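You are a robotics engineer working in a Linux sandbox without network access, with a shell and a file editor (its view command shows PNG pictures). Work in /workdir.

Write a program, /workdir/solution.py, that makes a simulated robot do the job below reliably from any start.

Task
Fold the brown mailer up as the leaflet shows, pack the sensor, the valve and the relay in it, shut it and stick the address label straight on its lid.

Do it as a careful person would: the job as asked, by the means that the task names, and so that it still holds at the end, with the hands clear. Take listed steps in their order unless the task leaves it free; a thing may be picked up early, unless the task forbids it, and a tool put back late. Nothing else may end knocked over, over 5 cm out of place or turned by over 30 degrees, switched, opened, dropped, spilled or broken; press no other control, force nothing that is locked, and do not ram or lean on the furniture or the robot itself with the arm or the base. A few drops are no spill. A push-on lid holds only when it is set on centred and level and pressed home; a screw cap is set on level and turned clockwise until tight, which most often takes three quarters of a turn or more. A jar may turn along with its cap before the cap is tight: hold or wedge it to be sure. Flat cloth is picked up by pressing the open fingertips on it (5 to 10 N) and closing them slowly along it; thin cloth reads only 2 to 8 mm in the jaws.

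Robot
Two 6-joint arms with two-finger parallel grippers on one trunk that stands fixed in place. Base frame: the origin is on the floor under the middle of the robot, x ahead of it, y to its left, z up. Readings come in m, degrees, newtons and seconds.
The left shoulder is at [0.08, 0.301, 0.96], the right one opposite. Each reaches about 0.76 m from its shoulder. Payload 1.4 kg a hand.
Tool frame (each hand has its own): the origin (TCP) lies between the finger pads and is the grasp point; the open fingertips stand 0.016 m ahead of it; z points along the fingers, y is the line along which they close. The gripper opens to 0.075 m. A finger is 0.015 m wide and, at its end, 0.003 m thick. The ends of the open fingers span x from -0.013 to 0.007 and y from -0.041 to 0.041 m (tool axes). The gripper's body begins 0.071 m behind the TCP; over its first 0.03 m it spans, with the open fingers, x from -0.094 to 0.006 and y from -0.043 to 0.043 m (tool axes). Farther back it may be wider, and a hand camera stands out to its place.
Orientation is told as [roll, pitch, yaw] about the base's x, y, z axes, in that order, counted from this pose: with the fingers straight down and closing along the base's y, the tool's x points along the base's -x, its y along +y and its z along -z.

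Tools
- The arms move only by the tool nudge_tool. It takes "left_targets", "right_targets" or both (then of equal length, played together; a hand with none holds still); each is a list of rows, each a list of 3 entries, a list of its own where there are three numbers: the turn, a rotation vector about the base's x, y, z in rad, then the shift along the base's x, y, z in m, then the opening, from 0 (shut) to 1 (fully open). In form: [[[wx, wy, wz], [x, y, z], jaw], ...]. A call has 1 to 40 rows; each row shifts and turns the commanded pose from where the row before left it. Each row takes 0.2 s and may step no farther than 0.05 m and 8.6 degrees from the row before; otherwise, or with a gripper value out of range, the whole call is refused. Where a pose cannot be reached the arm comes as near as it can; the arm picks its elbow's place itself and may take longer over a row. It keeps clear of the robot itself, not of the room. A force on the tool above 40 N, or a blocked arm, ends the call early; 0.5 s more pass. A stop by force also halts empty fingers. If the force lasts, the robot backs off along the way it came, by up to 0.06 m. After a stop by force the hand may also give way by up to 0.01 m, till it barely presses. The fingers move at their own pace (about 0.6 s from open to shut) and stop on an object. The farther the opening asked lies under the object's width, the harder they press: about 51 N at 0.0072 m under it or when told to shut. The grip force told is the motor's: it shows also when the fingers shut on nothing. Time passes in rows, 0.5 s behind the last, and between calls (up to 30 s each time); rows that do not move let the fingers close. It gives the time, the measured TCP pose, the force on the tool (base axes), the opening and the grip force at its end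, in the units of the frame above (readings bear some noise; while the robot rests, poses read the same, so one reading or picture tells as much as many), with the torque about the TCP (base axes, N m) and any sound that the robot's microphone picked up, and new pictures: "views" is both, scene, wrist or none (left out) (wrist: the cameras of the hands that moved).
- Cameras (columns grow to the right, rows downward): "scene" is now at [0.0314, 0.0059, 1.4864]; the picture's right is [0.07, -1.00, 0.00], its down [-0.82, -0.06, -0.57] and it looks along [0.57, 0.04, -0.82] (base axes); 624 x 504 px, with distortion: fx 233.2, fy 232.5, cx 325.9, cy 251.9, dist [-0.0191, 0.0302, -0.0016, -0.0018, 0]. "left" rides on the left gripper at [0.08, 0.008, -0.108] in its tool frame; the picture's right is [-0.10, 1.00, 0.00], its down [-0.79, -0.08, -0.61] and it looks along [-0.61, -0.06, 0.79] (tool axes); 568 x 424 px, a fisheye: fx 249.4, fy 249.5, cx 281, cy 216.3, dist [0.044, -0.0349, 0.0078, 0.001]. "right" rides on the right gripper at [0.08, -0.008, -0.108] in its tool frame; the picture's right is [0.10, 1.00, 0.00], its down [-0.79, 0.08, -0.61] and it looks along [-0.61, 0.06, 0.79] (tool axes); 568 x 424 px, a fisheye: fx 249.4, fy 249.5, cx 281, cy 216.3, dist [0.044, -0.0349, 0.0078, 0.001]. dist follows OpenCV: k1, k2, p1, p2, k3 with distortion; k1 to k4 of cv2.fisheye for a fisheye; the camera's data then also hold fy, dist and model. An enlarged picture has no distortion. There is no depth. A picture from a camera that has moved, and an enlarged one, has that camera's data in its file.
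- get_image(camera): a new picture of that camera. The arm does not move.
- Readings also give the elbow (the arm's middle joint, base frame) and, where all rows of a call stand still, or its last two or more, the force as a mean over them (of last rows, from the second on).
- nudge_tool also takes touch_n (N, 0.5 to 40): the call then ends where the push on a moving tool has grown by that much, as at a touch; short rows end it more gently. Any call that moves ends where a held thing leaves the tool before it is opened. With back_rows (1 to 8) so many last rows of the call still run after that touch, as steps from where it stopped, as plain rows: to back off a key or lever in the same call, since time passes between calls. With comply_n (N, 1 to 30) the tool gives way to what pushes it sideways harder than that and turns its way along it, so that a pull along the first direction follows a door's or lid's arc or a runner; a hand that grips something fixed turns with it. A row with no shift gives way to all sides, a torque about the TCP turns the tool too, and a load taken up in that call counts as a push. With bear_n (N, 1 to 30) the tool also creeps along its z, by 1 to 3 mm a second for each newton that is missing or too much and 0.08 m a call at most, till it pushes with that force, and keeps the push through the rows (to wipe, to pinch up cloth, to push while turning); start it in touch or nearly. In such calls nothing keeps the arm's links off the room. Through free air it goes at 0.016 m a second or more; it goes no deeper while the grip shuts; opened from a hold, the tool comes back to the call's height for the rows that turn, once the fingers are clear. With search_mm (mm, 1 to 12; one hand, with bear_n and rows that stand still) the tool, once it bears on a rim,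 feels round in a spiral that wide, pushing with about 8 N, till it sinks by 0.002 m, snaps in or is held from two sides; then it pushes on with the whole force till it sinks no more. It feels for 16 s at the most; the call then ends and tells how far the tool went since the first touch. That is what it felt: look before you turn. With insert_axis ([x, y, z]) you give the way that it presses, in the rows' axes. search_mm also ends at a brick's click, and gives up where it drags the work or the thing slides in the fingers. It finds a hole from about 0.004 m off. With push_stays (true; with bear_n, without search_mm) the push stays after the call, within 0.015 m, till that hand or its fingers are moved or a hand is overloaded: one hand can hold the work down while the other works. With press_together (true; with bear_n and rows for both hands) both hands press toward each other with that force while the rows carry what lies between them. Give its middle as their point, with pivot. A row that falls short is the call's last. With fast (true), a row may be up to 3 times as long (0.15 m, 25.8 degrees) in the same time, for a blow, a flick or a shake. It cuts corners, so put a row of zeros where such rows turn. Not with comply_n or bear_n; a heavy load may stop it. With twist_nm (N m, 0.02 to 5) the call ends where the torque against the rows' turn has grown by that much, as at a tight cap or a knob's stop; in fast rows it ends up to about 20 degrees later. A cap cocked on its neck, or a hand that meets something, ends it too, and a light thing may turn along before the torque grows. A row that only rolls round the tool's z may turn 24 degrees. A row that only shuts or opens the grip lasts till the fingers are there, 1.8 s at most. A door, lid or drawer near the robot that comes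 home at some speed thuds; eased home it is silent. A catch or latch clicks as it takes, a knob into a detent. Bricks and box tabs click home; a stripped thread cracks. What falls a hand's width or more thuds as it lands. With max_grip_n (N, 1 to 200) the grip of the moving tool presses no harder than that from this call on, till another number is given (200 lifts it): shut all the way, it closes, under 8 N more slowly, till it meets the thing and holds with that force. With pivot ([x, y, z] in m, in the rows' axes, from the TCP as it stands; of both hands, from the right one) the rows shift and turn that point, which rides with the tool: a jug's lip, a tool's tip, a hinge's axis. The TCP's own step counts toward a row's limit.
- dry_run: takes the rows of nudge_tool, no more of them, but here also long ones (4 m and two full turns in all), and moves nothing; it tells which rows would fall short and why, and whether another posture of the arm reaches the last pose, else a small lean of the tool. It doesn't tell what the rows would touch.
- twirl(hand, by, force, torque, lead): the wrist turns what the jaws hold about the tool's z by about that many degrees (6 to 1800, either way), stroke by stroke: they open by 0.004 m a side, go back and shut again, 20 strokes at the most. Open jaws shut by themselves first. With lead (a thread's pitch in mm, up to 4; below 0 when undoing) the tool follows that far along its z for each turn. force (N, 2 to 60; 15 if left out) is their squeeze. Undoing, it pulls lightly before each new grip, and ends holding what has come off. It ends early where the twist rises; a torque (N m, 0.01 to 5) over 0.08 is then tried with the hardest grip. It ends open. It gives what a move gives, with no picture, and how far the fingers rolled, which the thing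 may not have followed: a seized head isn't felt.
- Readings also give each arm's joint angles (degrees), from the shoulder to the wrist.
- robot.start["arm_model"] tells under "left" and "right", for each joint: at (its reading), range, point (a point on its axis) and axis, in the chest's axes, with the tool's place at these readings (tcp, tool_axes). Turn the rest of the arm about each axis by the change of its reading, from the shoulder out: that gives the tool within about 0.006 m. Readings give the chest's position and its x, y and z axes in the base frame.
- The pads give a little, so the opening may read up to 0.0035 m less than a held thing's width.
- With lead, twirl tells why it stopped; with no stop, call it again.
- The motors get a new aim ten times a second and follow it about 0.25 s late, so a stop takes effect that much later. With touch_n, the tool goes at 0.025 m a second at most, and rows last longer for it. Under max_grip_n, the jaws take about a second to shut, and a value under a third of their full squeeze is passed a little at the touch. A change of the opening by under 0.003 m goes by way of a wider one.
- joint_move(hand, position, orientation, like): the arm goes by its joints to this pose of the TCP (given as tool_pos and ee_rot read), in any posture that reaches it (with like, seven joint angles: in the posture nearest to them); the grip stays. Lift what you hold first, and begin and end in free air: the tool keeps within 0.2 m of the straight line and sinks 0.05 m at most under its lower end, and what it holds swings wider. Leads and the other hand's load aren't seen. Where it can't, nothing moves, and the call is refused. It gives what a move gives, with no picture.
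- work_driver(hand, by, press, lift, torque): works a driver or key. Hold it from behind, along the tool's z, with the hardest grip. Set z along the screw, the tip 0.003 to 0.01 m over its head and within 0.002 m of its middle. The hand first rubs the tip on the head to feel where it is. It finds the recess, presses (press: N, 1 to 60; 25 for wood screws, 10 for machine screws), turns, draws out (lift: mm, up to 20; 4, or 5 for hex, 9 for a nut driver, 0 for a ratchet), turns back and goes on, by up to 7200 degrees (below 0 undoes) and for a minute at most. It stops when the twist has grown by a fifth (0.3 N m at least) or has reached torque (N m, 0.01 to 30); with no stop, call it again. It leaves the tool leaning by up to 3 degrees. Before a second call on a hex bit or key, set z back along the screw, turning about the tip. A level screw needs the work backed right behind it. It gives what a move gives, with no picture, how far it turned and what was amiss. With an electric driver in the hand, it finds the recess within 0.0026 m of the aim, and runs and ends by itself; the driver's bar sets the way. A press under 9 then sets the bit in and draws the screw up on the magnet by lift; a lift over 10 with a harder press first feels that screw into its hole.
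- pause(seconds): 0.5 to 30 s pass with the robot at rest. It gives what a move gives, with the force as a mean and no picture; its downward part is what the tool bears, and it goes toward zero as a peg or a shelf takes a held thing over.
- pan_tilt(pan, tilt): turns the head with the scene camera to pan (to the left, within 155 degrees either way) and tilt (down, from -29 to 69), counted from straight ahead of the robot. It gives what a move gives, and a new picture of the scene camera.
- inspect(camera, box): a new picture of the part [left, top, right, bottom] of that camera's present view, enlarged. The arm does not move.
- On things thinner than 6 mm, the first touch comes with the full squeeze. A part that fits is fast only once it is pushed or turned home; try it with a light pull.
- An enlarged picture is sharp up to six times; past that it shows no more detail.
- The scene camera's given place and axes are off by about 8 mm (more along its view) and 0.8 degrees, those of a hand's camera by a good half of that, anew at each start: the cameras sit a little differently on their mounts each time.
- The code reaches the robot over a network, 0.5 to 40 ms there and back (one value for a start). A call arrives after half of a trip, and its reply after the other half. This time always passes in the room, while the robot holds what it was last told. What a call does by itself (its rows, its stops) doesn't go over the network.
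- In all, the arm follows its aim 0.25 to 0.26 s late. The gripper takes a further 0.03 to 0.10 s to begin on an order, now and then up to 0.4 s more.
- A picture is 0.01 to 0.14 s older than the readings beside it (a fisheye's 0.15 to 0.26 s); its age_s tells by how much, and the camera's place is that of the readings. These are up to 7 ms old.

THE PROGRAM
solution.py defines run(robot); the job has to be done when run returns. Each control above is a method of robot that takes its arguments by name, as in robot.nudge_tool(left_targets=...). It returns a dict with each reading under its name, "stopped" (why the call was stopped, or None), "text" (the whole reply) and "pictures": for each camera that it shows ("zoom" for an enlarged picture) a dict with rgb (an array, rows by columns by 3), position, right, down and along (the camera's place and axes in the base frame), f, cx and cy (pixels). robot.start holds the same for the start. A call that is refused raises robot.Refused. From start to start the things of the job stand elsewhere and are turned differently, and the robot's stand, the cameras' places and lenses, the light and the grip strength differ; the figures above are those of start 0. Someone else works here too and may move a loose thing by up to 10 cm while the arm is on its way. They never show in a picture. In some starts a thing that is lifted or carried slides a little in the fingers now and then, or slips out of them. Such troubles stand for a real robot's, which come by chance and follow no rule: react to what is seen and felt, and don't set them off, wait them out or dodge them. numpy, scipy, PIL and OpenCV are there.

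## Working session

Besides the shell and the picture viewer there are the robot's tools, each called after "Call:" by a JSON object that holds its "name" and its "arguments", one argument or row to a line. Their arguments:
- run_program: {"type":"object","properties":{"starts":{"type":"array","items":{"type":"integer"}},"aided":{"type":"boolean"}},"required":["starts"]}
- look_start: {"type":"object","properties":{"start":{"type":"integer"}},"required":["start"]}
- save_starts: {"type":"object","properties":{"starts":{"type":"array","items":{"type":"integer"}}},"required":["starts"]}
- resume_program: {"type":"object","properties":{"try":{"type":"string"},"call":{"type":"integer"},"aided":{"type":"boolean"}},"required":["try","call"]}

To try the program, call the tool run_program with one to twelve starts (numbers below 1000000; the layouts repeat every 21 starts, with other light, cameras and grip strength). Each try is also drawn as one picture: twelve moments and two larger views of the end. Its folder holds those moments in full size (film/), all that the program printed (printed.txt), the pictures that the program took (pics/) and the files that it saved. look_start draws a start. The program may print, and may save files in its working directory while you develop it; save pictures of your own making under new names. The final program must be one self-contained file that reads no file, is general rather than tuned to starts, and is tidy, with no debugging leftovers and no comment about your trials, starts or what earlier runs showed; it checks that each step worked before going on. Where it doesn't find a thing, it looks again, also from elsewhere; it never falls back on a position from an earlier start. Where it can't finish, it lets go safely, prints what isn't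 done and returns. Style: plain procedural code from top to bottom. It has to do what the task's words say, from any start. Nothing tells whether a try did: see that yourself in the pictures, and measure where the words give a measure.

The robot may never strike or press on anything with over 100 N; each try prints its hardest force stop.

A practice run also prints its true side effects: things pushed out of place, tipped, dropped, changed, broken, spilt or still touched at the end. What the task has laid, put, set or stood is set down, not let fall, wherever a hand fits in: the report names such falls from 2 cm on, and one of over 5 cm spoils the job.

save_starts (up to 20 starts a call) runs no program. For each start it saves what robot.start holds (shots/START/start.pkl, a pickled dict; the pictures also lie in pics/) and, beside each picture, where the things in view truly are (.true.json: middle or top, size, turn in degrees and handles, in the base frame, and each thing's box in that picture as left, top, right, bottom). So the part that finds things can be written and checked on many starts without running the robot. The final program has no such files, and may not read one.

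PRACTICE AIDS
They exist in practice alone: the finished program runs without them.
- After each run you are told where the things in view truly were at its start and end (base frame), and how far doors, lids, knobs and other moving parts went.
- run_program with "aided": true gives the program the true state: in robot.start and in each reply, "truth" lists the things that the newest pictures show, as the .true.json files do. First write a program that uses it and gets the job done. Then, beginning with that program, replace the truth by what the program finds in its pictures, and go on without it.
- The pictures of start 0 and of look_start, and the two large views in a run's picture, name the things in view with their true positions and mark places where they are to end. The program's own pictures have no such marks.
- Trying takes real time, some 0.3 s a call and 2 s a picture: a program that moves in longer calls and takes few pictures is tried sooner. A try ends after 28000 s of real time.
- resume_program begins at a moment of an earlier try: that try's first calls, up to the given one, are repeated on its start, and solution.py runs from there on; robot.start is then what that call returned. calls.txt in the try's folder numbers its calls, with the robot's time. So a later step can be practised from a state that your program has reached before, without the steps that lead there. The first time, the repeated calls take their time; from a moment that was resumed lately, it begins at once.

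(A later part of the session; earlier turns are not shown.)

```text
truly, at the start (base frame, m): brown mailer middle [0.368, -0.007, 0.741], turned -88.0 degrees; sensor middle [0.412, 0.376, 0.748], turned -161.0 degrees; brown mailer inside top [0.372, -0.007, 0.743], turned -88.0 degrees; valve middle [0.42, 0.253, 0.749], turned 160.0 degrees; relay middle [0.67, 0.129, 0.75], turned -123.0 degrees; address label middle [0.506, -0.389, 0.815], turned -113.0 degrees; brown mailer left front ear middle [0.273, 0.105, 0.741], turned to -0.0 degrees (shut 90.0, open 0.0); brown mailer left wall top middle [0.361, 0.154, 0.741], turned to 0.0 degrees (shut 90.0, open 0.0); brown mailer left outer wall middle [0.363, 0.118, 0.741], turned to -0.0 degrees (shut 90.0, open 0.0); brown mailer left inner wall middle [0.36, 0.19, 0.741], turned to 0.0 degrees (shut 90.0, open 0.0); label feeder middle [0.54, -0.405, 0.777], turned -113.0 degrees; brown mailer left back ear middle [0.454, 0.113, 0.741], turned to 0.0 degrees (shut 90.0, open 0.0); brown mailer front wall middle [0.277, -0.011, 0.741], turned to 0.0 degrees (shut 90.0, open 0.0); brown mailer back wall middle [0.46, -0.004, 0.741], turned to -0.0 degrees (shut 90.0, open 0.0); brown mailer left lid wing middle [0.546, 0.106, 0.741], turned to 0.0 degrees (shut 90.0, open 0.0); brown mailer right inner wall middle [0.377, -0.204, 0.741], turned to 0.0 degrees (shut 90.0, open 0.0)
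truly, at the end (base frame, m): brown mailer middle [0.394, -0.014, 0.741], turned -91.0 degrees; address label middle [0.397, -0.043, 0.806], turned -89.0 degrees; label feeder middle [0.54, -0.405, 0.777], turned -113.0 degrees; brown mailer right wall top middle [0.392, -0.104, 0.807], turned to 88.9 degrees (shut 90.0, open 0.0); brown mailer right front ear middle [0.358, -0.103, 0.774], turned to 89.5 degrees (shut 90.0, open 0.0); brown mailer right outer wall middle [0.392, -0.107, 0.774], turned to 89.6 degrees (shut 90.0, open 0.0); brown mailer right inner wall middle [0.392, -0.1, 0.775], turned to 90.5 degrees (shut 90.0, open 0.0); brown mailer right lid wing middle [0.398, -0.095, 0.78], turned to 91.7 degrees (shut 90.0, open 0.0); brown mailer right back ear middle [0.426, -0.104, 0.774], turned to 89.5 degrees (shut 90.0, open 0.0); brown mailer left wall top middle [0.396, 0.077, 0.806], turned to 90.4 degrees (shut 90.0, open 0.0); brown mailer left front ear middle [0.362, 0.077, 0.774], turned to 89.5 degrees (shut 90.0, open 0.0); brown mailer left outer wall middle [0.396, 0.08, 0.774], turned to 89.6 degrees (shut 90.0, open 0.0); brown mailer left inner wall middle [0.396, 0.073, 0.774], turned to 88.9 degrees (shut 90.0, open 0.0); brown mailer left lid wing middle [0.401, 0.069, 0.78], turned to 89.2 degrees (shut 90.0, open 0.0); brown mailer left back ear middle [0.43, 0.076, 0.774], turned to 89.5 degrees (shut 90.0, open 0.0); brown mailer front wall middle [0.334, -0.012, 0.774], turned to 87.6 degrees (shut 90.0, open 0.0)
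truly, parts that move: brown mailer left front ear turns from 90 (shut) to 0 (open) degrees: -0 at the start, -77.8 to 172 on the way, 89.5 at the end; brown mailer left wall top turns from 90 (shut) to 0 (open) degrees: 0 at the start, 0 to 98.7 on the way, 90.4 at the end; brown mailer left outer wall turns from 90 (shut) to 0 (open) degrees: -0 at the start, -0 to 90.4 on the way, 89.6 at the end; brown mailer left inner wall turns from 90 (shut) to 0 (open) degrees: 0 at the start, 0 to 103.9 on the way, 88.9 at the end; brown mailer left back ear turns from 90 (shut) to 0 (open) degrees: 0 at the start, 0 to 172 on the way, 89.5 at the end; brown mailer front wall turns from 90 (shut) to 0 (open) degrees: 0 at the start, 0 to 161.5 on the way, 87.6 at the end; brown mailer back wall turns from 90 (shut) to 0 (open) degrees: -0 at the start, -0.2 to 91.2 on the way, 87 at the end; brown mailer left lid wing turns from 90 (shut) to 0 (open) degrees: 0 at the start, 0 to 172 on the way, 89.2 at the end
452 The label lies 12 mm and 2.1 degrees off its place.

start 42: the program ran to its end; ended at 827 s after 421 calls; force stops 0; side effects: none; picture: runs/069_start42/film.png
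truly, at the start (base frame, m): brown mailer middle [0.409, 0.076, 0.741], turned -54.0 degrees; sensor middle [0.376, 0.499, 0.748], turned 24.0 degrees; brown mailer inside top [0.413, 0.078, 0.743], turned -54.0 degrees; valve middle [0.571, 0.357, 0.749], turned 37.0 degrees; relay middle [0.295, 0.419, 0.75], turned 100.0 degrees; address label middle [0.511, -0.193, 0.815], turned -111.0 degrees; brown mailer left inner wall middle [0.293, 0.235, 0.741], turned to 0.0 degrees (shut 90.0, open 0.0); brown mailer left wall top middle [0.314, 0.207, 0.741], turned to 0.0 degrees (shut 90.0, open 0.0); brown mailer left outer wall middle [0.335, 0.178, 0.741], turned to -0.0 degrees (shut 90.0, open 0.0); brown mailer left back ear middle [0.413, 0.223, 0.741], turned to 0.0 degrees (shut 90.0, open 0.0); brown mailer left front ear middle [0.268, 0.116, 0.741], turned to -0.0 degrees (shut 90.0, open 0.0); brown mailer left lid wing middle [0.493, 0.269, 0.741], turned to 0.0 degrees (shut 90.0, open 0.0); label feeder middle [0.546, -0.206, 0.777], turned -111.0 degrees; brown mailer back wall middle [0.483, 0.13, 0.741], turned to -0.0 degrees (shut 90.0, open 0.0); brown mailer lid middle [0.556, 0.183, 0.741], turned to -0.0 degrees (shut 90.0, open 0.0); brown mailer front wall middle [0.336, 0.022, 0.741], turned to 0.0 degrees (shut 90.0, open 0.0)
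truly, at the end (base frame, m): brown mailer middle [0.397, 0.006, 0.741], turned -88.0 degrees; address label middle [0.403, -0.013, 0.806], turned -88.0 degrees; brown mailer left wall top middle [0.394, 0.097, 0.807], turned to 86.0 degrees (shut 90.0, open 0.0); brown mailer left front ear middle [0.358, 0.095, 0.775], turned to 89.5 degrees (shut 90.0, open 0.0); brown mailer left outer wall middle [0.394, 0.1, 0.774], turned to 89.5 degrees (shut 90.0, open 0.0); brown mailer left inner wall middle [0.394, 0.093, 0.775], turned to 93.4 degrees (shut 90.0, open 0.0); brown mailer left lid wing middle [0.403, 0.089, 0.78], turned to 89.1 degrees (shut 90.0, open 0.0); brown mailer left back ear middle [0.43, 0.098, 0.775], turned to 89.5 degrees (shut 90.0, open 0.0); brown mailer right wall top middle [0.4, -0.084, 0.807], turned to 87.0 degrees (shut 90.0, open 0.0); brown mailer right front ear middle [0.364, -0.085, 0.775], turned to 89.5 degrees (shut 90.0, open 0.0); brown mailer right outer wall middle [0.4, -0.087, 0.774], turned to 89.5 degrees (shut 90.0, open 0.0); label feeder middle [0.546, -0.206, 0.777], turned -111.0 degrees; brown mailer right inner wall middle [0.4, -0.08, 0.775], turned to 92.3 degrees (shut 90.0, open 0.0); brown mailer right lid wing middle [0.409, -0.074, 0.78], turned to 92.5 degrees (shut 90.0, open 0.0); brown mailer right back ear middle [0.436, -0.082, 0.775], turned to 89.5 degrees (shut 90.0, open 0.0); brown mailer front wall middle [0.335, 0.004, 0.774], turned to 84.1 degrees (shut 90.0, open 0.0)
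truly, parts that move: brown mailer left inner wall turns from 90 (shut) to 0 (open) degrees: 0 at the start, 0 to 112.8 on the way, 93.4 at the end; brown mailer left wall top turns from 90 (shut) to 0 (open) degrees: 0 at the start, 0 to 90.8 on the way, 86 at the end; brown mailer left outer wall turns from 90 (shut) to 0 (open) degrees: -0 at the start, -0 to 90.4 on the way, 89.5 at the end; brown mailer left back ear turns from 90 (shut) to 0 (open) degrees: 0 at the start, 0 to 172 on the way, 89.5 at the end; brown mailer left front ear turns from 90 (shut) to 0 (open) degrees: -0 at the start, -78.1 to 172 on the way, 89.5 at the end; brown mailer left lid wing turns from 90 (shut) to 0 (open) degrees: 0 at the start, 0 to 172 on the way, 89.1 at the end; brown mailer back wall turns from 90 (shut) to 0 (open) degrees: -0 at the start, -0.1 to 91.2 on the way, 84 at the end; brown mailer lid turns from 90 (shut) to 0 (open) degrees: -0 at the start, -24.2 to 98.4 on the way, 98.3 at the end
421 The label lies 3 mm and 0.5 degrees off its place.

start 46: the program ran to its end; ended at 481 s after 269 calls; force stops 0; side effects: none; picture: runs/069_start46/film.png
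truly, at the start (base frame, m): brown mailer middle [0.434, -0.101, 0.741], turned -83.0 degrees; sensor middle [0.366, 0.317, 0.748], turned -36.0 degrees; brown mailer inside top [0.437, -0.1, 0.743], turned -83.0 degrees; valve middle [0.311, 0.195, 0.749], turned -79.0 degrees; relay middle [0.608, 0.121, 0.75], turned 1.0 degrees; address label middle [0.576, -0.438, 0.815], turned -63.0 degrees; brown mailer left inner wall middle [0.409, 0.095, 0.741], turned to 0.0 degrees (shut 90.0, open 0.0); brown mailer left wall top middle [0.413, 0.06, 0.741], turned to 0.0 degrees (shut 90.0, open 0.0); brown mailer left front ear middle [0.329, 0.003, 0.741], turned to -0.0 degrees (shut 90.0, open 0.0); brown mailer left outer wall middle [0.418, 0.024, 0.741], turned to -0.0 degrees (shut 90.0, open 0.0); brown mailer left back ear middle [0.508, 0.026, 0.741], turned to 0.0 degrees (shut 90.0, open 0.0); brown mailer right inner wall middle [0.458, -0.296, 0.741], turned to 0.0 degrees (shut 90.0, open 0.0); brown mailer front wall middle [0.343, -0.112, 0.741], turned to 0.0 degrees (shut 90.0, open 0.0); label feeder middle [0.61, -0.42, 0.777], turned -63.0 degrees; brown mailer right wall top middle [0.454, -0.261, 0.741], turned to 0.0 degrees (shut 90.0, open 0.0); brown mailer right front ear middle [0.359, -0.227, 0.741], turned to -0.0 degrees (shut 90.0, open 0.0)
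truly, at the end (base frame, m): brown mailer middle [0.39, -0.006, 0.741], turned -91.0 degrees; sensor middle [0.44, 0.356, 0.748], turned 2.0 degrees; brown mailer inside top [0.394, -0.006, 0.743], turned -91.0 degrees; valve middle [0.519, 0.313, 0.749], turned 0.0 degrees; relay middle [0.61, 0.351, 0.75], turned -1.0 degrees; address label middle [0.576, -0.438, 0.815], turned -63.0 degrees; brown mailer left wall top middle [0.393, 0.129, 0.795], turned to 28.6 degrees (shut 90.0, open 0.0); brown mailer right inner wall middle [0.386, -0.203, 0.742], turned to -0.1 degrees (shut 90.0, open 0.0); brown mailer left inner wall middle [0.392, 0.103, 0.817], turned to 66.3 degrees (shut 90.0, open 0.0); brown mailer right wall top middle [0.387, -0.168, 0.742], turned to 0.0 degrees (shut 90.0, open 0.0); brown mailer left outer wall middle [0.392, 0.108, 0.767], turned to 50.9 degrees (shut 90.0, open 0.0); brown mailer left front ear middle [0.359, 0.085, 0.773], turned to 88.5 degrees (shut 90.0, open 0.0); brown mailer right front ear middle [0.356, -0.097, 0.773], turned to 87.0 degrees (shut 90.0, open 0.0); brown mailer right outer wall middle [0.388, -0.132, 0.742], turned to 0.1 degrees (shut 90.0, open 0.0); brown mailer left back ear middle [0.457, 0.08, 0.782], turned to 94.7 degrees (shut 90.0, open 0.0); label feeder middle [0.61, -0.42, 0.777], turned -63.0 degrees
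truly, parts that move: brown mailer left inner wall turns from 90 (shut) to 0 (open) degrees: 0 at the start, -0.9 to 115.7 on the way, 66.3 at the end; brown mailer left wall top turns from 90 (shut) to 0 (open) degrees: 0 at the start, -0.8 to 47.8 on the way, 28.6 at the end; brown mailer left front ear turns from 90 (shut) to 0 (open) degrees: -0 at the start, -72 to 172 on the way, 88.5 at the end; brown mailer left outer wall turns from 90 (shut) to 0 (open) degrees: -0 at the start, -0.1 to 90.6 on the way, 50.9 at the end; brown mailer left back ear turns from 90 (shut) to 0 (open) degrees: 0 at the start, 0 to 172 on the way, 94.7 at the end; brown mailer right inner wall turns from 90 (shut) to 0 (open) degrees: 0 at the start, -0.1 to 0 on the way, -0.1 at the end; brown mailer front wall turns from 90 (shut) to 0 (open) degrees: 0 at the start, 0 to 160 on the way, 89.6 at the end; brown mailer right wall top turns from 90 (shut) to 0 (open) degrees: 0 at the start, 0 to 0.2 on the way, 0 at the end
249 Trouble: a side wall does not stay down
261 Trouble: a side wall does not stay down
267 Trouble: a side wall does not stay down
FAILED in the first side wall call 267

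start 55: the program ran to its end; ended at 849 s after 454 calls; force stops 0; side effects: none; picture: runs/069_start55/film.png
truly, at the start (base frame, m): brown mailer middle [0.437, -0.119, 0.741], turned -72.0 degrees; sensor middle [0.412, 0.259, 0.748], turned -90.0 degrees; brown mailer inside top [0.441, -0.118, 0.743], turned -72.0 degrees; valve middle [0.555, 0.149, 0.749], turned 92.0 degrees; relay middle [0.506, 0.235, 0.75], turned -4.0 degrees; address label middle [0.588, -0.373, 0.815], turned -112.0 degrees; brown mailer right front ear middle [0.387, -0.257, 0.741], turned to -0.0 degrees (shut 90.0, open 0.0); brown mailer right inner wall middle [0.497, -0.307, 0.741], turned to 0.0 degrees (shut 90.0, open 0.0); brown mailer right wall top middle [0.487, -0.273, 0.741], turned to 0.0 degrees (shut 90.0, open 0.0); brown mailer right outer wall middle [0.476, -0.239, 0.741], turned to -0.0 degrees (shut 90.0, open 0.0); brown mailer front wall middle [0.351, -0.146, 0.741], turned to 0.0 degrees (shut 90.0, open 0.0); label feeder middle [0.623, -0.387, 0.777], turned -112.0 degrees
truly, at the end (base frame, m): brown mailer middle [0.393, -0.025, 0.741], turned -90.0 degrees; address label middle [0.392, -0.045, 0.806], turned -89.0 degrees; brown mailer right wall top middle [0.393, -0.115, 0.807], turned to 88.5 degrees (shut 90.0, open 0.0); brown mailer right front ear middle [0.359, -0.115, 0.773], turned to 89.5 degrees (shut 90.0, open 0.0); brown mailer right outer wall middle [0.393, -0.118, 0.774], turned to 89.6 degrees (shut 90.0, open 0.0); brown mailer right inner wall middle [0.393, -0.111, 0.775], turned to 90.8 degrees (shut 90.0, open 0.0); brown mailer right lid wing middle [0.397, -0.106, 0.78], turned to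 91.1 degrees (shut 90.0, open 0.0); brown mailer right back ear middle [0.427, -0.115, 0.774], turned to 89.5 degrees (shut 90.0, open 0.0); brown mailer left wall top middle [0.393, 0.065, 0.807], turned to 87.8 degrees (shut 90.0, open 0.0); brown mailer left front ear middle [0.359, 0.065, 0.773], turned to 89.5 degrees (shut 90.0, open 0.0); brown mailer left outer wall middle [0.393, 0.069, 0.774], turned to 89.6 degrees (shut 90.0, open 0.0); brown mailer left inner wall middle [0.393, 0.062, 0.775], turned to 91.5 degrees (shut 90.0, open 0.0); label feeder middle [0.623, -0.387, 0.777], turned -112.0 degrees; brown mailer left lid wing middle [0.397, 0.057, 0.78], turned to 89.2 degrees (shut 90.0, open 0.0); brown mailer left back ear middle [0.426, 0.065, 0.774], turned to 89.5 degrees (shut 90.0, open 0.0); brown mailer front wall middle [0.333, -0.025, 0.774], turned to 88.3 degrees (shut 90.0, open 0.0)
truly, parts that move: brown mailer right front ear turns from 90 (shut) to 0 (open) degrees: -0 at the start, -78.8 to 172 on the way, 89.5 at the end; brown mailer right inner wall turns from 90 (shut) to 0 (open) degrees: 0 at the start, -0.1 to 112 on the way, 90.8 at the end; brown mailer right wall top turns from 90 (shut) to 0 (open) degrees: 0 at the start, 0 to 91 on the way, 88.5 at the end; brown mailer right outer wall turns from 90 (shut) to 0 (open) degrees: -0 at the start, -0 to 90.4 on the way, 89.6 at the end; brown mailer front wall turns from 90 (shut) to 0 (open) degrees: 0 at the start, -0.1 to 161.8 on the way, 88.3 at the end; brown mailer left outer wall turns from 90 (shut) to 0 (open) degrees: -0 at the start, -0 to 90.4 on the way, 89.6 at the end; brown mailer left wall top turns from 90 (shut) to 0 (open) degrees: 0 at the start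, 0 to 98.4 on the way, 87.8 at the end; brown mailer left front ear turns from 90 (shut) to 0 (open) degrees: -0 at the start, -78.8 to 172 on the way, 89.5 at the end
454 The label lies 3 mm and 0.8 degrees off its place.
```

```bash
cd /workdir; ls; cp -r src scratch/src_069; wc -l src/*.py; ls runs | tail -15; cat dev/mk.sh; cat dev/e32.py
```

```text
__pycache__
dev
pics
runs
scratch
shots
solution.py
src
start0
   115 src/a_base.py
    97 src/b_model.py
   191 src/c_see.py
   228 src/d_move.py
   225 src/e_find.py
   341 src/f_fold.py
   495 src/g_parts.py
   238 src/h_lid.py
   197 src/i_label.py
   188 src/j_job.py
  2315 total
068_start37
068_start39
068_start5
069_start23
069_start27
069_start29
069_start31
069_start32
069_start33
069_start35
069_start39
069_start42
069_start46
069_start5
069_start55
#!/bin/bash
# mk.sh prog.py [run:checkpoint ...]
cd /workdir; cat src/[a-y]_*.py dev/dbg.py $1 > solution.py; shift
python3 - "$@" >> solution.py <<'P'
import sys,pickle,zlib,base64
out={}
for a in sys.argv[1:]:
    run,ck=a.split(':'); t=open(f'runs/{run}/ck_{ck}.txt').read(); n=int(open(f'runs/{run}/ck_{ck}.n').read())
    out[pickle.loads(zlib.decompress(base64.b64decode(t)))['reply']['time']]=(t,n); print(run,'call',n,file=sys.stderr)
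print('STATE=',out or None)
P
python3 -m py_compile solution.py
def run(robot):
    D['file']=True
    if STATE: restore(robot)
    else: begin(robot); S['step']=0
    while S['step']<len(STEPS):
        what,*a=STEPS[S['step']]
        if not attempt(*a):
            _print('FAILED in',what,'call',D['n'])
            try: withdraw()
            except Exception: print(traceback.format_exc())
            return
        S['step']+=1; checkpoint('%02d'%S['step']); print('   done:',what)
        if S['step']==globals().get('UNTIL'): break
```

```bash
cd /workdir; cat src/f_fold.py
```

```text
# ---------------------------------------------------------------- creasing the flat blank

OTHER = {'left': 'right', 'right': 'left'}
LETTER = {'left': 'L', 'right': 'R'}


def park():
    travel(**{h: [parked(h)] for h in SIDE})


def check(moved=8, **unsure):
    """Parks the hands and looks at the mailer; the keywords tell by how much its folds may differ from what was meant."""
    park()
    return look(moved=moved, unsure=unsure)


def fold(name):
    return S['folds'].get(name, 0)


def lift(height=70, **jaws):
    """Takes the load off the named hands, sets their jaws, and raises them."""
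    ways = {h: shifted(S[h]['way'], force=np.zeros(3)) for h in jaws}
    move(**{h: [w] + [{**w, 'jaw': jaws[h]}] * (3 if abs(jaws[h] - S[h]['jaw']) > 3 else 0) + [shifted(w, height * Z)]
            for h, w in ways.items()})


def stretch(h, x, y):
    """How far the fingers have to slant ahead, as a tangent, for the hand to reach down to a place on the mailer."""
    return np.clip((np.linalg.norm(at(S['box'], [x, y, 0])[:2] - [60, 300 * SIDE[h]]) - 490) / 170, 0, 0.6)


def crease(h, hinge, out, closing, length, force, slant):
    """A flap that hand h folds: a point of its hinge, the way to its free edge, the force that it takes there,
    and how the fingers slant along the hinge."""
    return dict(h=h, hinge=np.array([*hinge, CARD / 2]), out=out, closing=closing, length=length, force=force, slant=slant)


def on_flap(c, angle, inset=0, push=0, turning=0, drop=0, lean=4.5, jaw=OPEN):
    """The way that puts the outer finger's pad under a flap at an angle, pushing toward its hinge and round it."""
    out = c['out']
    along, normal = out * cos(angle) + Z * sin(angle), Z * cos(angle) - out * sin(angle)
    place = c['hinge'] + (c['length'] - inset) * along - CARD / 2 * normal - drop * Z
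    slant = c['slant'] * (1 + 0.75 * np.clip((angle - 10) / 50, 0, 1))
    sign = out @ c['closing']
    return aim(place, -out * sin(lean) - Z * cos(lean) + slant, sign * (out * cos(lean) - Z * sin(lean)),
               [min(5, 30 * np.linalg.norm(slant)), sign * jaw / 2, 16], turning * normal - push * along, jaw=jaw)


def pin(h, x, y, lean, ahead=0, force=16):
    """The way of shut fingers that hold the card down."""
    return aim([x, y, CARD + 1], [SIDE[h] * sin(lean), ahead, -cos(lean)], -X, force=-force * Z, jaw=0)


def idle(w, up=0, **more):
    """The same way without its force, and higher."""
    return shifted(w, up * Z, np.zeros(3), **more)


def pinned(h, hold, ways, step=8):
    """Moves hand h, while the other one holds the card down and leans against its push."""
    leaning = [{**hold, 'force': hold['force'] + w['force'] * [-0.7, -0.7, 0]} for w in ways]
    move(step=step, **{h: ways, OTHER[h]: leaning})


def set_down(h, w, hold, jaw=0, height=80):
    """Brings hand h close over its way w, and the other one to its hold, which it comes to with that opening."""
    g = OTHER[h]
    travel(**{h: [idle(w, height, jaw=w['jaw']), idle(w, 25)], g: [idle(hold, height, jaw=jaw), idle(hold, 30)]})
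    before = S['box']
    look(h)
    w, hold = ({**v, 'pose': S['box'] @ inv(before) @ v['pose']} for v in (w, hold))
    move(step=6, **{h: [idle(w, 8)], g: [idle(hold)] + [idle(hold, jaw=0)] * (3 if jaw else 0) + [hold]})
    settle(h, close=1.2)
    return hold


def catch_edge(c, hold, top, push):
    """Lifts a flat flap by the friction of one pad on its edge, far enough for it to stay off the table."""
    h, force = c['h'], c['force']
    for attempt in range(4):
        start = on_flap(c, 0, -6)
        pinned(h, hold, [start, shifted(start, force=-5 * Z), on_flap(c, 0, -6, 1, -3), on_flap(c, 0, 0, 3, -3),
                         on_flap(c, 0, 0, push, -5)], 4)
        debug('in', miss(h))
        rise = np.degrees(np.array([0, 4.5, 14, 28]) / c['length'])
        for angle, share in zip(rise, (-0.55, 0.17, 0.45, 0.72)):
            pinned(h, hold, [on_flap(c, angle, 0, push, share * force)], 5)
        pinned(h, hold, [on_flap(c, (rise[-1] + top) / 2, 0, push, force), on_flap(c, top, 0, push, force)], 7)
        caught = -miss(h) @ c['out'] < 22
        debug('catch', caught, miss(h))
        pinned(h, hold, [on_flap(c, top), on_flap(c, 0.7 * top, -6), on_flap(c, 0.3 * top, -10)], 12)
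        if caught:
            return
    raise Failed('the edge of a flap slips off the finger')


def swept(c, angle, effort=1, jaw=24):
    """The way of the finger that takes a flap round: under its edge at first, then on its outer face."""
    t = np.clip((angle - 45) / 40, 0, 1)
    drop = min(12, c['length'] * sin(min(angle, 90)) - 1.5) * (1 - t)
    return on_flap(c, angle, 13 * t, effort * (3.5 - 2.8 * t), effort * c['force'] * (1 + 0.15 * t), drop, 18,
                   OPEN + t * (jaw - OPEN))


def sweep(c, rest, top):
    """The ways that take a flap from where it rests to an angle."""
    under = swept(c, rest, 0)
    ways = [shifted(under, 10 * c['out'], jaw=under['jaw']), shifted(under, force=-2.5 * c['out'])]
    ways += [swept(c, a) for a in np.linspace(rest + 12, min(top, 168), int((top - rest) / 13))]
    return ways + [on_flap(c, 172, 10, -0.5 * c['force'], 4 + 2.5 * c['force'], 0, 18, 24)] * (top == 180)


def let_go(c, top, bottom):
    return [swept(c, a, 0) for a in range(top, bottom - 1, -15)]


def crease_back_ear(h):
    s = SIDE[h]
    ear = crease(h, (-90 * s, 85), -s * X, -X, 54, 2.6, 0.7 * stretch(h, -50 * s, 85) * Y)
    rest = fold('back_ear' + LETTER[h])
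    hold = set_down(h, on_flap(ear, 0, -6) if rest < 13 else sweep(ear, rest, 180)[0],
                    pin(OTHER[h], 38 * s, 85, 17, max(0.45, stretch(OTHER[h], 35 * s, 90)), 14))
    if rest < 13:
        catch_edge(ear, hold, 45, 7)
    pinned(h, hold, sweep(ear, max(rest, 12), 180), 9)
    pinned(h, hold, let_go(ear, 160, 70), 14)
    lift(**{h: S[h]['jaw'], OTHER[h]: 0})
    S['folds']['back_ear' + LETTER[h]] = 90


def wall_frame(wall, angle):
    """The mailer's axes, turned along with the front or the back wall."""
    t = 1 if wall == 'back' else -1
    return S['box'] @ turn(t * X, angle, np.array([0, 59 * t, CARD / 2]))


def start_front_crease():
    """Pins the front wall and tilts the rest of the blank up by an ear: the wall then stays off the table."""
    grasp, hold = aim([-90, 85, 25], stretch('left', -75, 95) * Y - Z, -X), pin('right', 35, -71, 12, force=20)
    travel(left=[idle(grasp, 70, jaw=40)], right=[idle(hold, 90, jaw=0), idle(hold, 20)])
    move(step=10, left=[grasp], right=[idle(hold), hold])
    move(rest=2, left=[{**grasp, 'jaw': 0}])
    debug('pinch', gap('left'), miss('left'))
    require(gap('left') > 0.8, 'the fingers have missed the ear')

    def tilted(angle, force):
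        T = wall_frame('front', -angle) @ inv(S['box'])
        return {**grasp, 'pose': T @ grasp['pose'], 'force': T[:3, 2] * force}

    move(step=12, left=[tilted(a, min(3.2, a / 4)) for a in (12, 24, 38)])
    debug('tilted', miss('left'))
    move(step=15, left=[tilted(24, 0), tilted(12, 0), tilted(6, 0), tilted(0, -1)],
         right=[shifted(hold, force=-8 * Z), idle(hold), idle(hold, 10), idle(hold, 25)])
    lift(left=40, right=0)
    S['folds']['front'] = 12


def crease_front():
    x = 63 * (S['box'][1, 3] > 100)
    wall = crease('left', (x - 38, -59), -Y, Y, 65, 4.5, 0.4 * X)
    rest = fold('front')
    hold = set_down('left', sweep(wall, rest, 180)[0], pin('right', x + 15, -18, 50))
    if rest < 35:
        pinned('left', hold, sweep(wall, rest, 90) + let_go(wall, 80, 35))
    far = pin('right', min(x + 22, 78), 30, 50)
    move(step=10, right=[idle(hold), idle(hold, 15), idle(far, 15), idle(far), far])
    ways = sweep(wall, max(rest, 40), 180)
    pinned('left', far, ways)
    debug('178', miss('left'))
    if miss('left')[1] < -5:
        S['left']['trim'][:3] -= 0.7 * (miss('left')[1] + 3) * S['box'][:3, 1]
        pinned('left', far, ways[-3:])
        debug('178b', miss('left'))
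        S['left']['trim'] = np.zeros(6)
    pinned('left', far, let_go(wall, 165, 60), 12)
    lift(left=S['left']['jaw'], right=0)
    S['folds'].update(front=86, front_earL=-39, front_earR=-39)


def crease_front_ear(h):
    """Pushes a front ear round till it lies on the wall, which the other hand holds."""
    s = SIDE[h]

    def behind(angle, force):
        along, normal = -s * X * cos(angle) + Y * sin(angle), s * X * sin(angle) + Y * cos(angle)
        return aim([-90 * s, -60, 38] + 35 * along - 7 * normal, [0.3 * s, 0.02, -1] + 0.3 * normal, -X, force=force * normal, jaw=0)

    rest = int(fold('front_ear' + LETTER[h]))
    hold = aim([55 * s, -61, 40], [-0.45 * s, 0, -1], -s * Y, force=-12 * Z, jaw=0)
    hold = set_down(h, behind(rest - 30, 0), hold, jaw=40)
    pinned(h, hold, [behind(rest - 30, 0), behind(rest, 1)] + [behind(a, 3) for a in range(rest + 20, 165, 15)] + [behind(175, 6)], 9)
    debug('ear', miss(h))
    pinned(h, hold, [behind(a, 0) for a in range(160, 59, -20)], 14)
    lift(**{h: 0, OTHER[h]: 30})
    S['folds']['front_ear' + LETTER[h]] = 90


# ---------------------------------------------------------------- rolling the side walls

def rolling(h, angle, effort=1):
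    """The way of the finger that takes a side flap up (to 90) and its inner wall over and down (to 270).

    The other finger comes down behind the outer wall.
    """
    out = -SIDE[h] * X

    def toward(a):
        return out * cos(a) + Z * sin(a)

    rise, over = min(angle, 90), max(angle - 90, 0)
    place = (93 * out + CARD / 2 * Z + 65.5 * toward(rise) + 6.5 * toward(rise + over / 2) + 44 * toward(angle)
             - np.interp(angle, [18, 35, 55], [14, 8, 2.5]) * toward(angle + 90) + 22 * Y)
    lean = np.interp(angle, [55, 90, 150, 180, 225, 245], [50, 32, 30, 22, 6, -6])
    jaw = np.interp(angle, [85, 135, 180, 200, 225, 250, 270], [0, 60, 58, 50, 40, 24, 12])
    force = (np.interp(angle, [85, 105, 200, 240], [2, 4.5, 4.5, 2]) * toward(angle + 90)
             - np.interp(angle, [30, 90, 130, 170], [0.5, 2, 1, 0]) * toward(angle))
    force = force if angle < 190 else force * Z
    return aim(place, -out * sin(lean) - Z * cos(lean) + np.interp(angle, [20, 70], [0.4, 0.9]) * Y,
               SIDE[h] * (out * cos(lean) - Z * sin(lean)),
               [0, -SIDE[h] * (jaw / 2 + np.interp(angle, [150, 210], [2.5, 0])), 16], effort * force, jaw=jaw)


def crease_side(h):
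    """Gets a pad under a side flap while the other hand lifts the mailer by its front wall, and creases the flap.

    Returns the way of that other hand, which still holds the wall.
    """
    s, g = SIDE[h], OTHER[h]

    def under(angle, force):
        along, normal = -s * X * cos(angle) + Z * sin(angle), s * X * sin(angle) + Z * cos(angle)
        lean, jaw = np.interp(angle, [40, 90], [50, 30]), np.interp(angle, [45, 85], [OPEN, 45])
        return aim([-93 * s, -15, 0] + 131 * along, [s * sin(lean), np.interp(angle, [15, 60], [0.15, 0.5]), -cos(lean)], -X,
                   [0, s * jaw / 2, -8], force * (normal - 0.25 * along), jaw=jaw)

    beside = shifted(under(14, 0), -34 * s * X, jaw=OPEN)
    hold = set_down(h, beside, aim([42 * s, -61, 38], [-0.7 * s, 0, -1], -s * Y, force=-2 * Z, jaw=0), jaw=36)
    move(step=14, **{h: [beside, under(14, 0)], g: [idle(hold, 56)] * 2})
    hold = shifted(hold, force=-14 * Z)
    move(step=10, **{h: [under(14, 0.5), under(14, 1.2), under(14, 1.4)], g: [idle(hold, 25), idle(hold), hold]})
    debug('down')
    pinned(h, hold, [under(a, 2) for a in range(22, 93, 10)], 12)
    debug('up', miss(h))
    pinned(h, hold, [under(a, 0) for a in (80, 60, 45, 30)] + [shifted(under(30, 0), [-75 * s, 0, 20])], 20)
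    S['folds']['outer' + LETTER[h]] = 42
    return hold


def on_back_ear(h, angle, lean, force=(0, 0, 0)):
    """The way that pinches a back ear while its wall stands at an angle."""
    place = at(inv(S['box']) @ wall_frame('back', angle), [-90 * SIDE[h], 100, 27])
    return aim(place, [0, sin(lean), -cos(lean)], -X, force=force, jaw=0)


def raise_back(h):
    """Stands the back wall up by its ear, in several goes, and returns the way that holds it so."""
    g = OTHER[h]
    hold = pin(g, 35 * SIDE[h], -12, 18, 0.5)
    rest, S['folds']['floor'] = fold('back'), 0
    travel(**{h: [idle(on_back_ear(h, rest, 12), 80, jaw=36)], g: [idle(hold, 150, jaw=0), idle(hold, 40)]})
    move(step=12, **{g: [idle(hold), shifted(hold, force=-8 * Z)]})
    for _ in range(8):
        lean = next(a for a in range(-2, 40, 2) if margin(h, idle(on_back_ear(h, rest, a), 15)['pose']) > 3)
        grasp = on_back_ear(h, rest, lean)
        move(step=14, **{h: [idle(grasp, 12, jaw=36), idle(grasp)]})
        settle(h, close=2, tries=2)
        move(rest=2, **{h: [grasp]})
        require(gap(h) > 0.8, 'the fingers have missed the ear')
        S[h]['trim'] = np.zeros(6)
        spin = min(56 - lean, 87 - rest)
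        ways = [on_back_ear(h, rest + a, lean + a, -6 * Z) for a in np.linspace(0, spin, 6)]
        move(step=11, **{h: ways})
        rep(h, 'raised')
        S['folds']['back'] = rest + spin
        look(moved=4, unsure={'back': 5}, needed=False)
        lean += spin
        if lean + 87 - S['folds']['back'] < 58:
            break
        move(step=15, **{h: [idle(w) for w in ways[-2:1:-1]] + [idle(ways[2], jaw=36)] * 2})
        rest = 0.56 * S['folds']['back'] - 11
    lift(140, **{g: 0})
    travel(**{g: [parked(g)]})
    for least in (85, 85, 83.5):
        lean = min(lean + 87 - S['folds']['back'], 62)
        S['folds']['back'] = 87
        held = on_back_ear(h, 87, lean, -9 * Z)
        move(step=8, **{h: [held]})
        look(moved=4, unsure={'back': 4})
        if least < S['folds']['back'] < 177 - least:
            return held
    raise Failed('the back wall does not stand up')


def roll_side(h, hold):
    """Stands a creased side flap up, turns its inner wall over and down, and squeezes it till the tabs click."""
    beside = shifted(rolling(h, 28, 0), -25 * SIDE[h] * X, jaw=0)
    travel(**{h: [shifted(beside, [-20 * SIDE[h], 0, 90], jaw=0), beside]})
    pinned(h, hold, [rolling(h, 28, 0)] + [rolling(h, a, np.clip((a - 40) / 45, 0.1, 1)) for a in range(36, 91, 9)], 12)
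    debug('up', miss(h))
    pinned(h, hold, [rolling(h, a) for a in range(105, 181, 15)], 10)
    debug('level', miss(h))
    pinned(h, hold, [rolling(h, a) for a in range(195, 241, 15)], 8)
    debug('down', miss(h), gap(h)); peek('down')
    pinned(h, hold, [rolling(h, a) for a in (250, 260, 270)], 6)
    seat_tabs(h)
    lift(90, **{h: 36})
    lift(90, **{OTHER[h]: 36})
    S['folds'].update({name + LETTER[h]: 90 for name in ('outer', 'top', 'inner')})


def seat_tabs(h):
    """Squeezes a rolled wall, then slides down it till the palm presses its tabs home."""
    def astride(z, inward, force=0, jaw=0):
        w = aim([-89.5 * SIDE[h], 25, z], [-SIDE[h] * sin(inward), 1, -cos(inward)],
                [-cos(inward), 0, SIDE[h] * sin(inward)], force=-force * Z, jaw=jaw)
        return {**w, 'point': np.array([7, 0, -55.0])}

    for inward in (4, 10, 10):
        if inward > 4:
            move(step=10, **{h: [astride(22, inward, jaw=28)] * 2})
        move(step=6, rest=4, **{h: [astride(26, inward)]})
        rep(h, 'squeezed'); debug('')
        if gap(h) < 11:
            move(step=6, rest=1, options=dict(max_grip_n=8), **{h: [astride(26, -2)]})
            move(step=6, rest=2, **{h: [astride(14, -2, 8), astride(14, -2, 20)]})
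            rep(h, 'pressed'); debug('')
        move(step=10, options=dict(max_grip_n=200), **{h: [astride(20, -2, jaw=gap(h) + 4)]})
        if S['clicks'] > 1:
            return


def press_side(h):
    """Presses a rolled wall down from above."""
    top = aim([-87.5 * SIDE[h], -5, 69], 0.35 * Y - Z, SIDE[h] * Y, jaw=0)
    above = shifted(top, [-30 * SIDE[h], -30, 70], jaw=0)
    travel(**{h: [above, shifted(top, 12 * Z)]})
    settle(h, close=1)
    move(step=6, rest=2, **{h: [shifted(top, force=-3 * Z), shifted(top, force=-20 * Z)]})
    move(step=15, **{h: [idle(top), idle(top, 15), above]})
```

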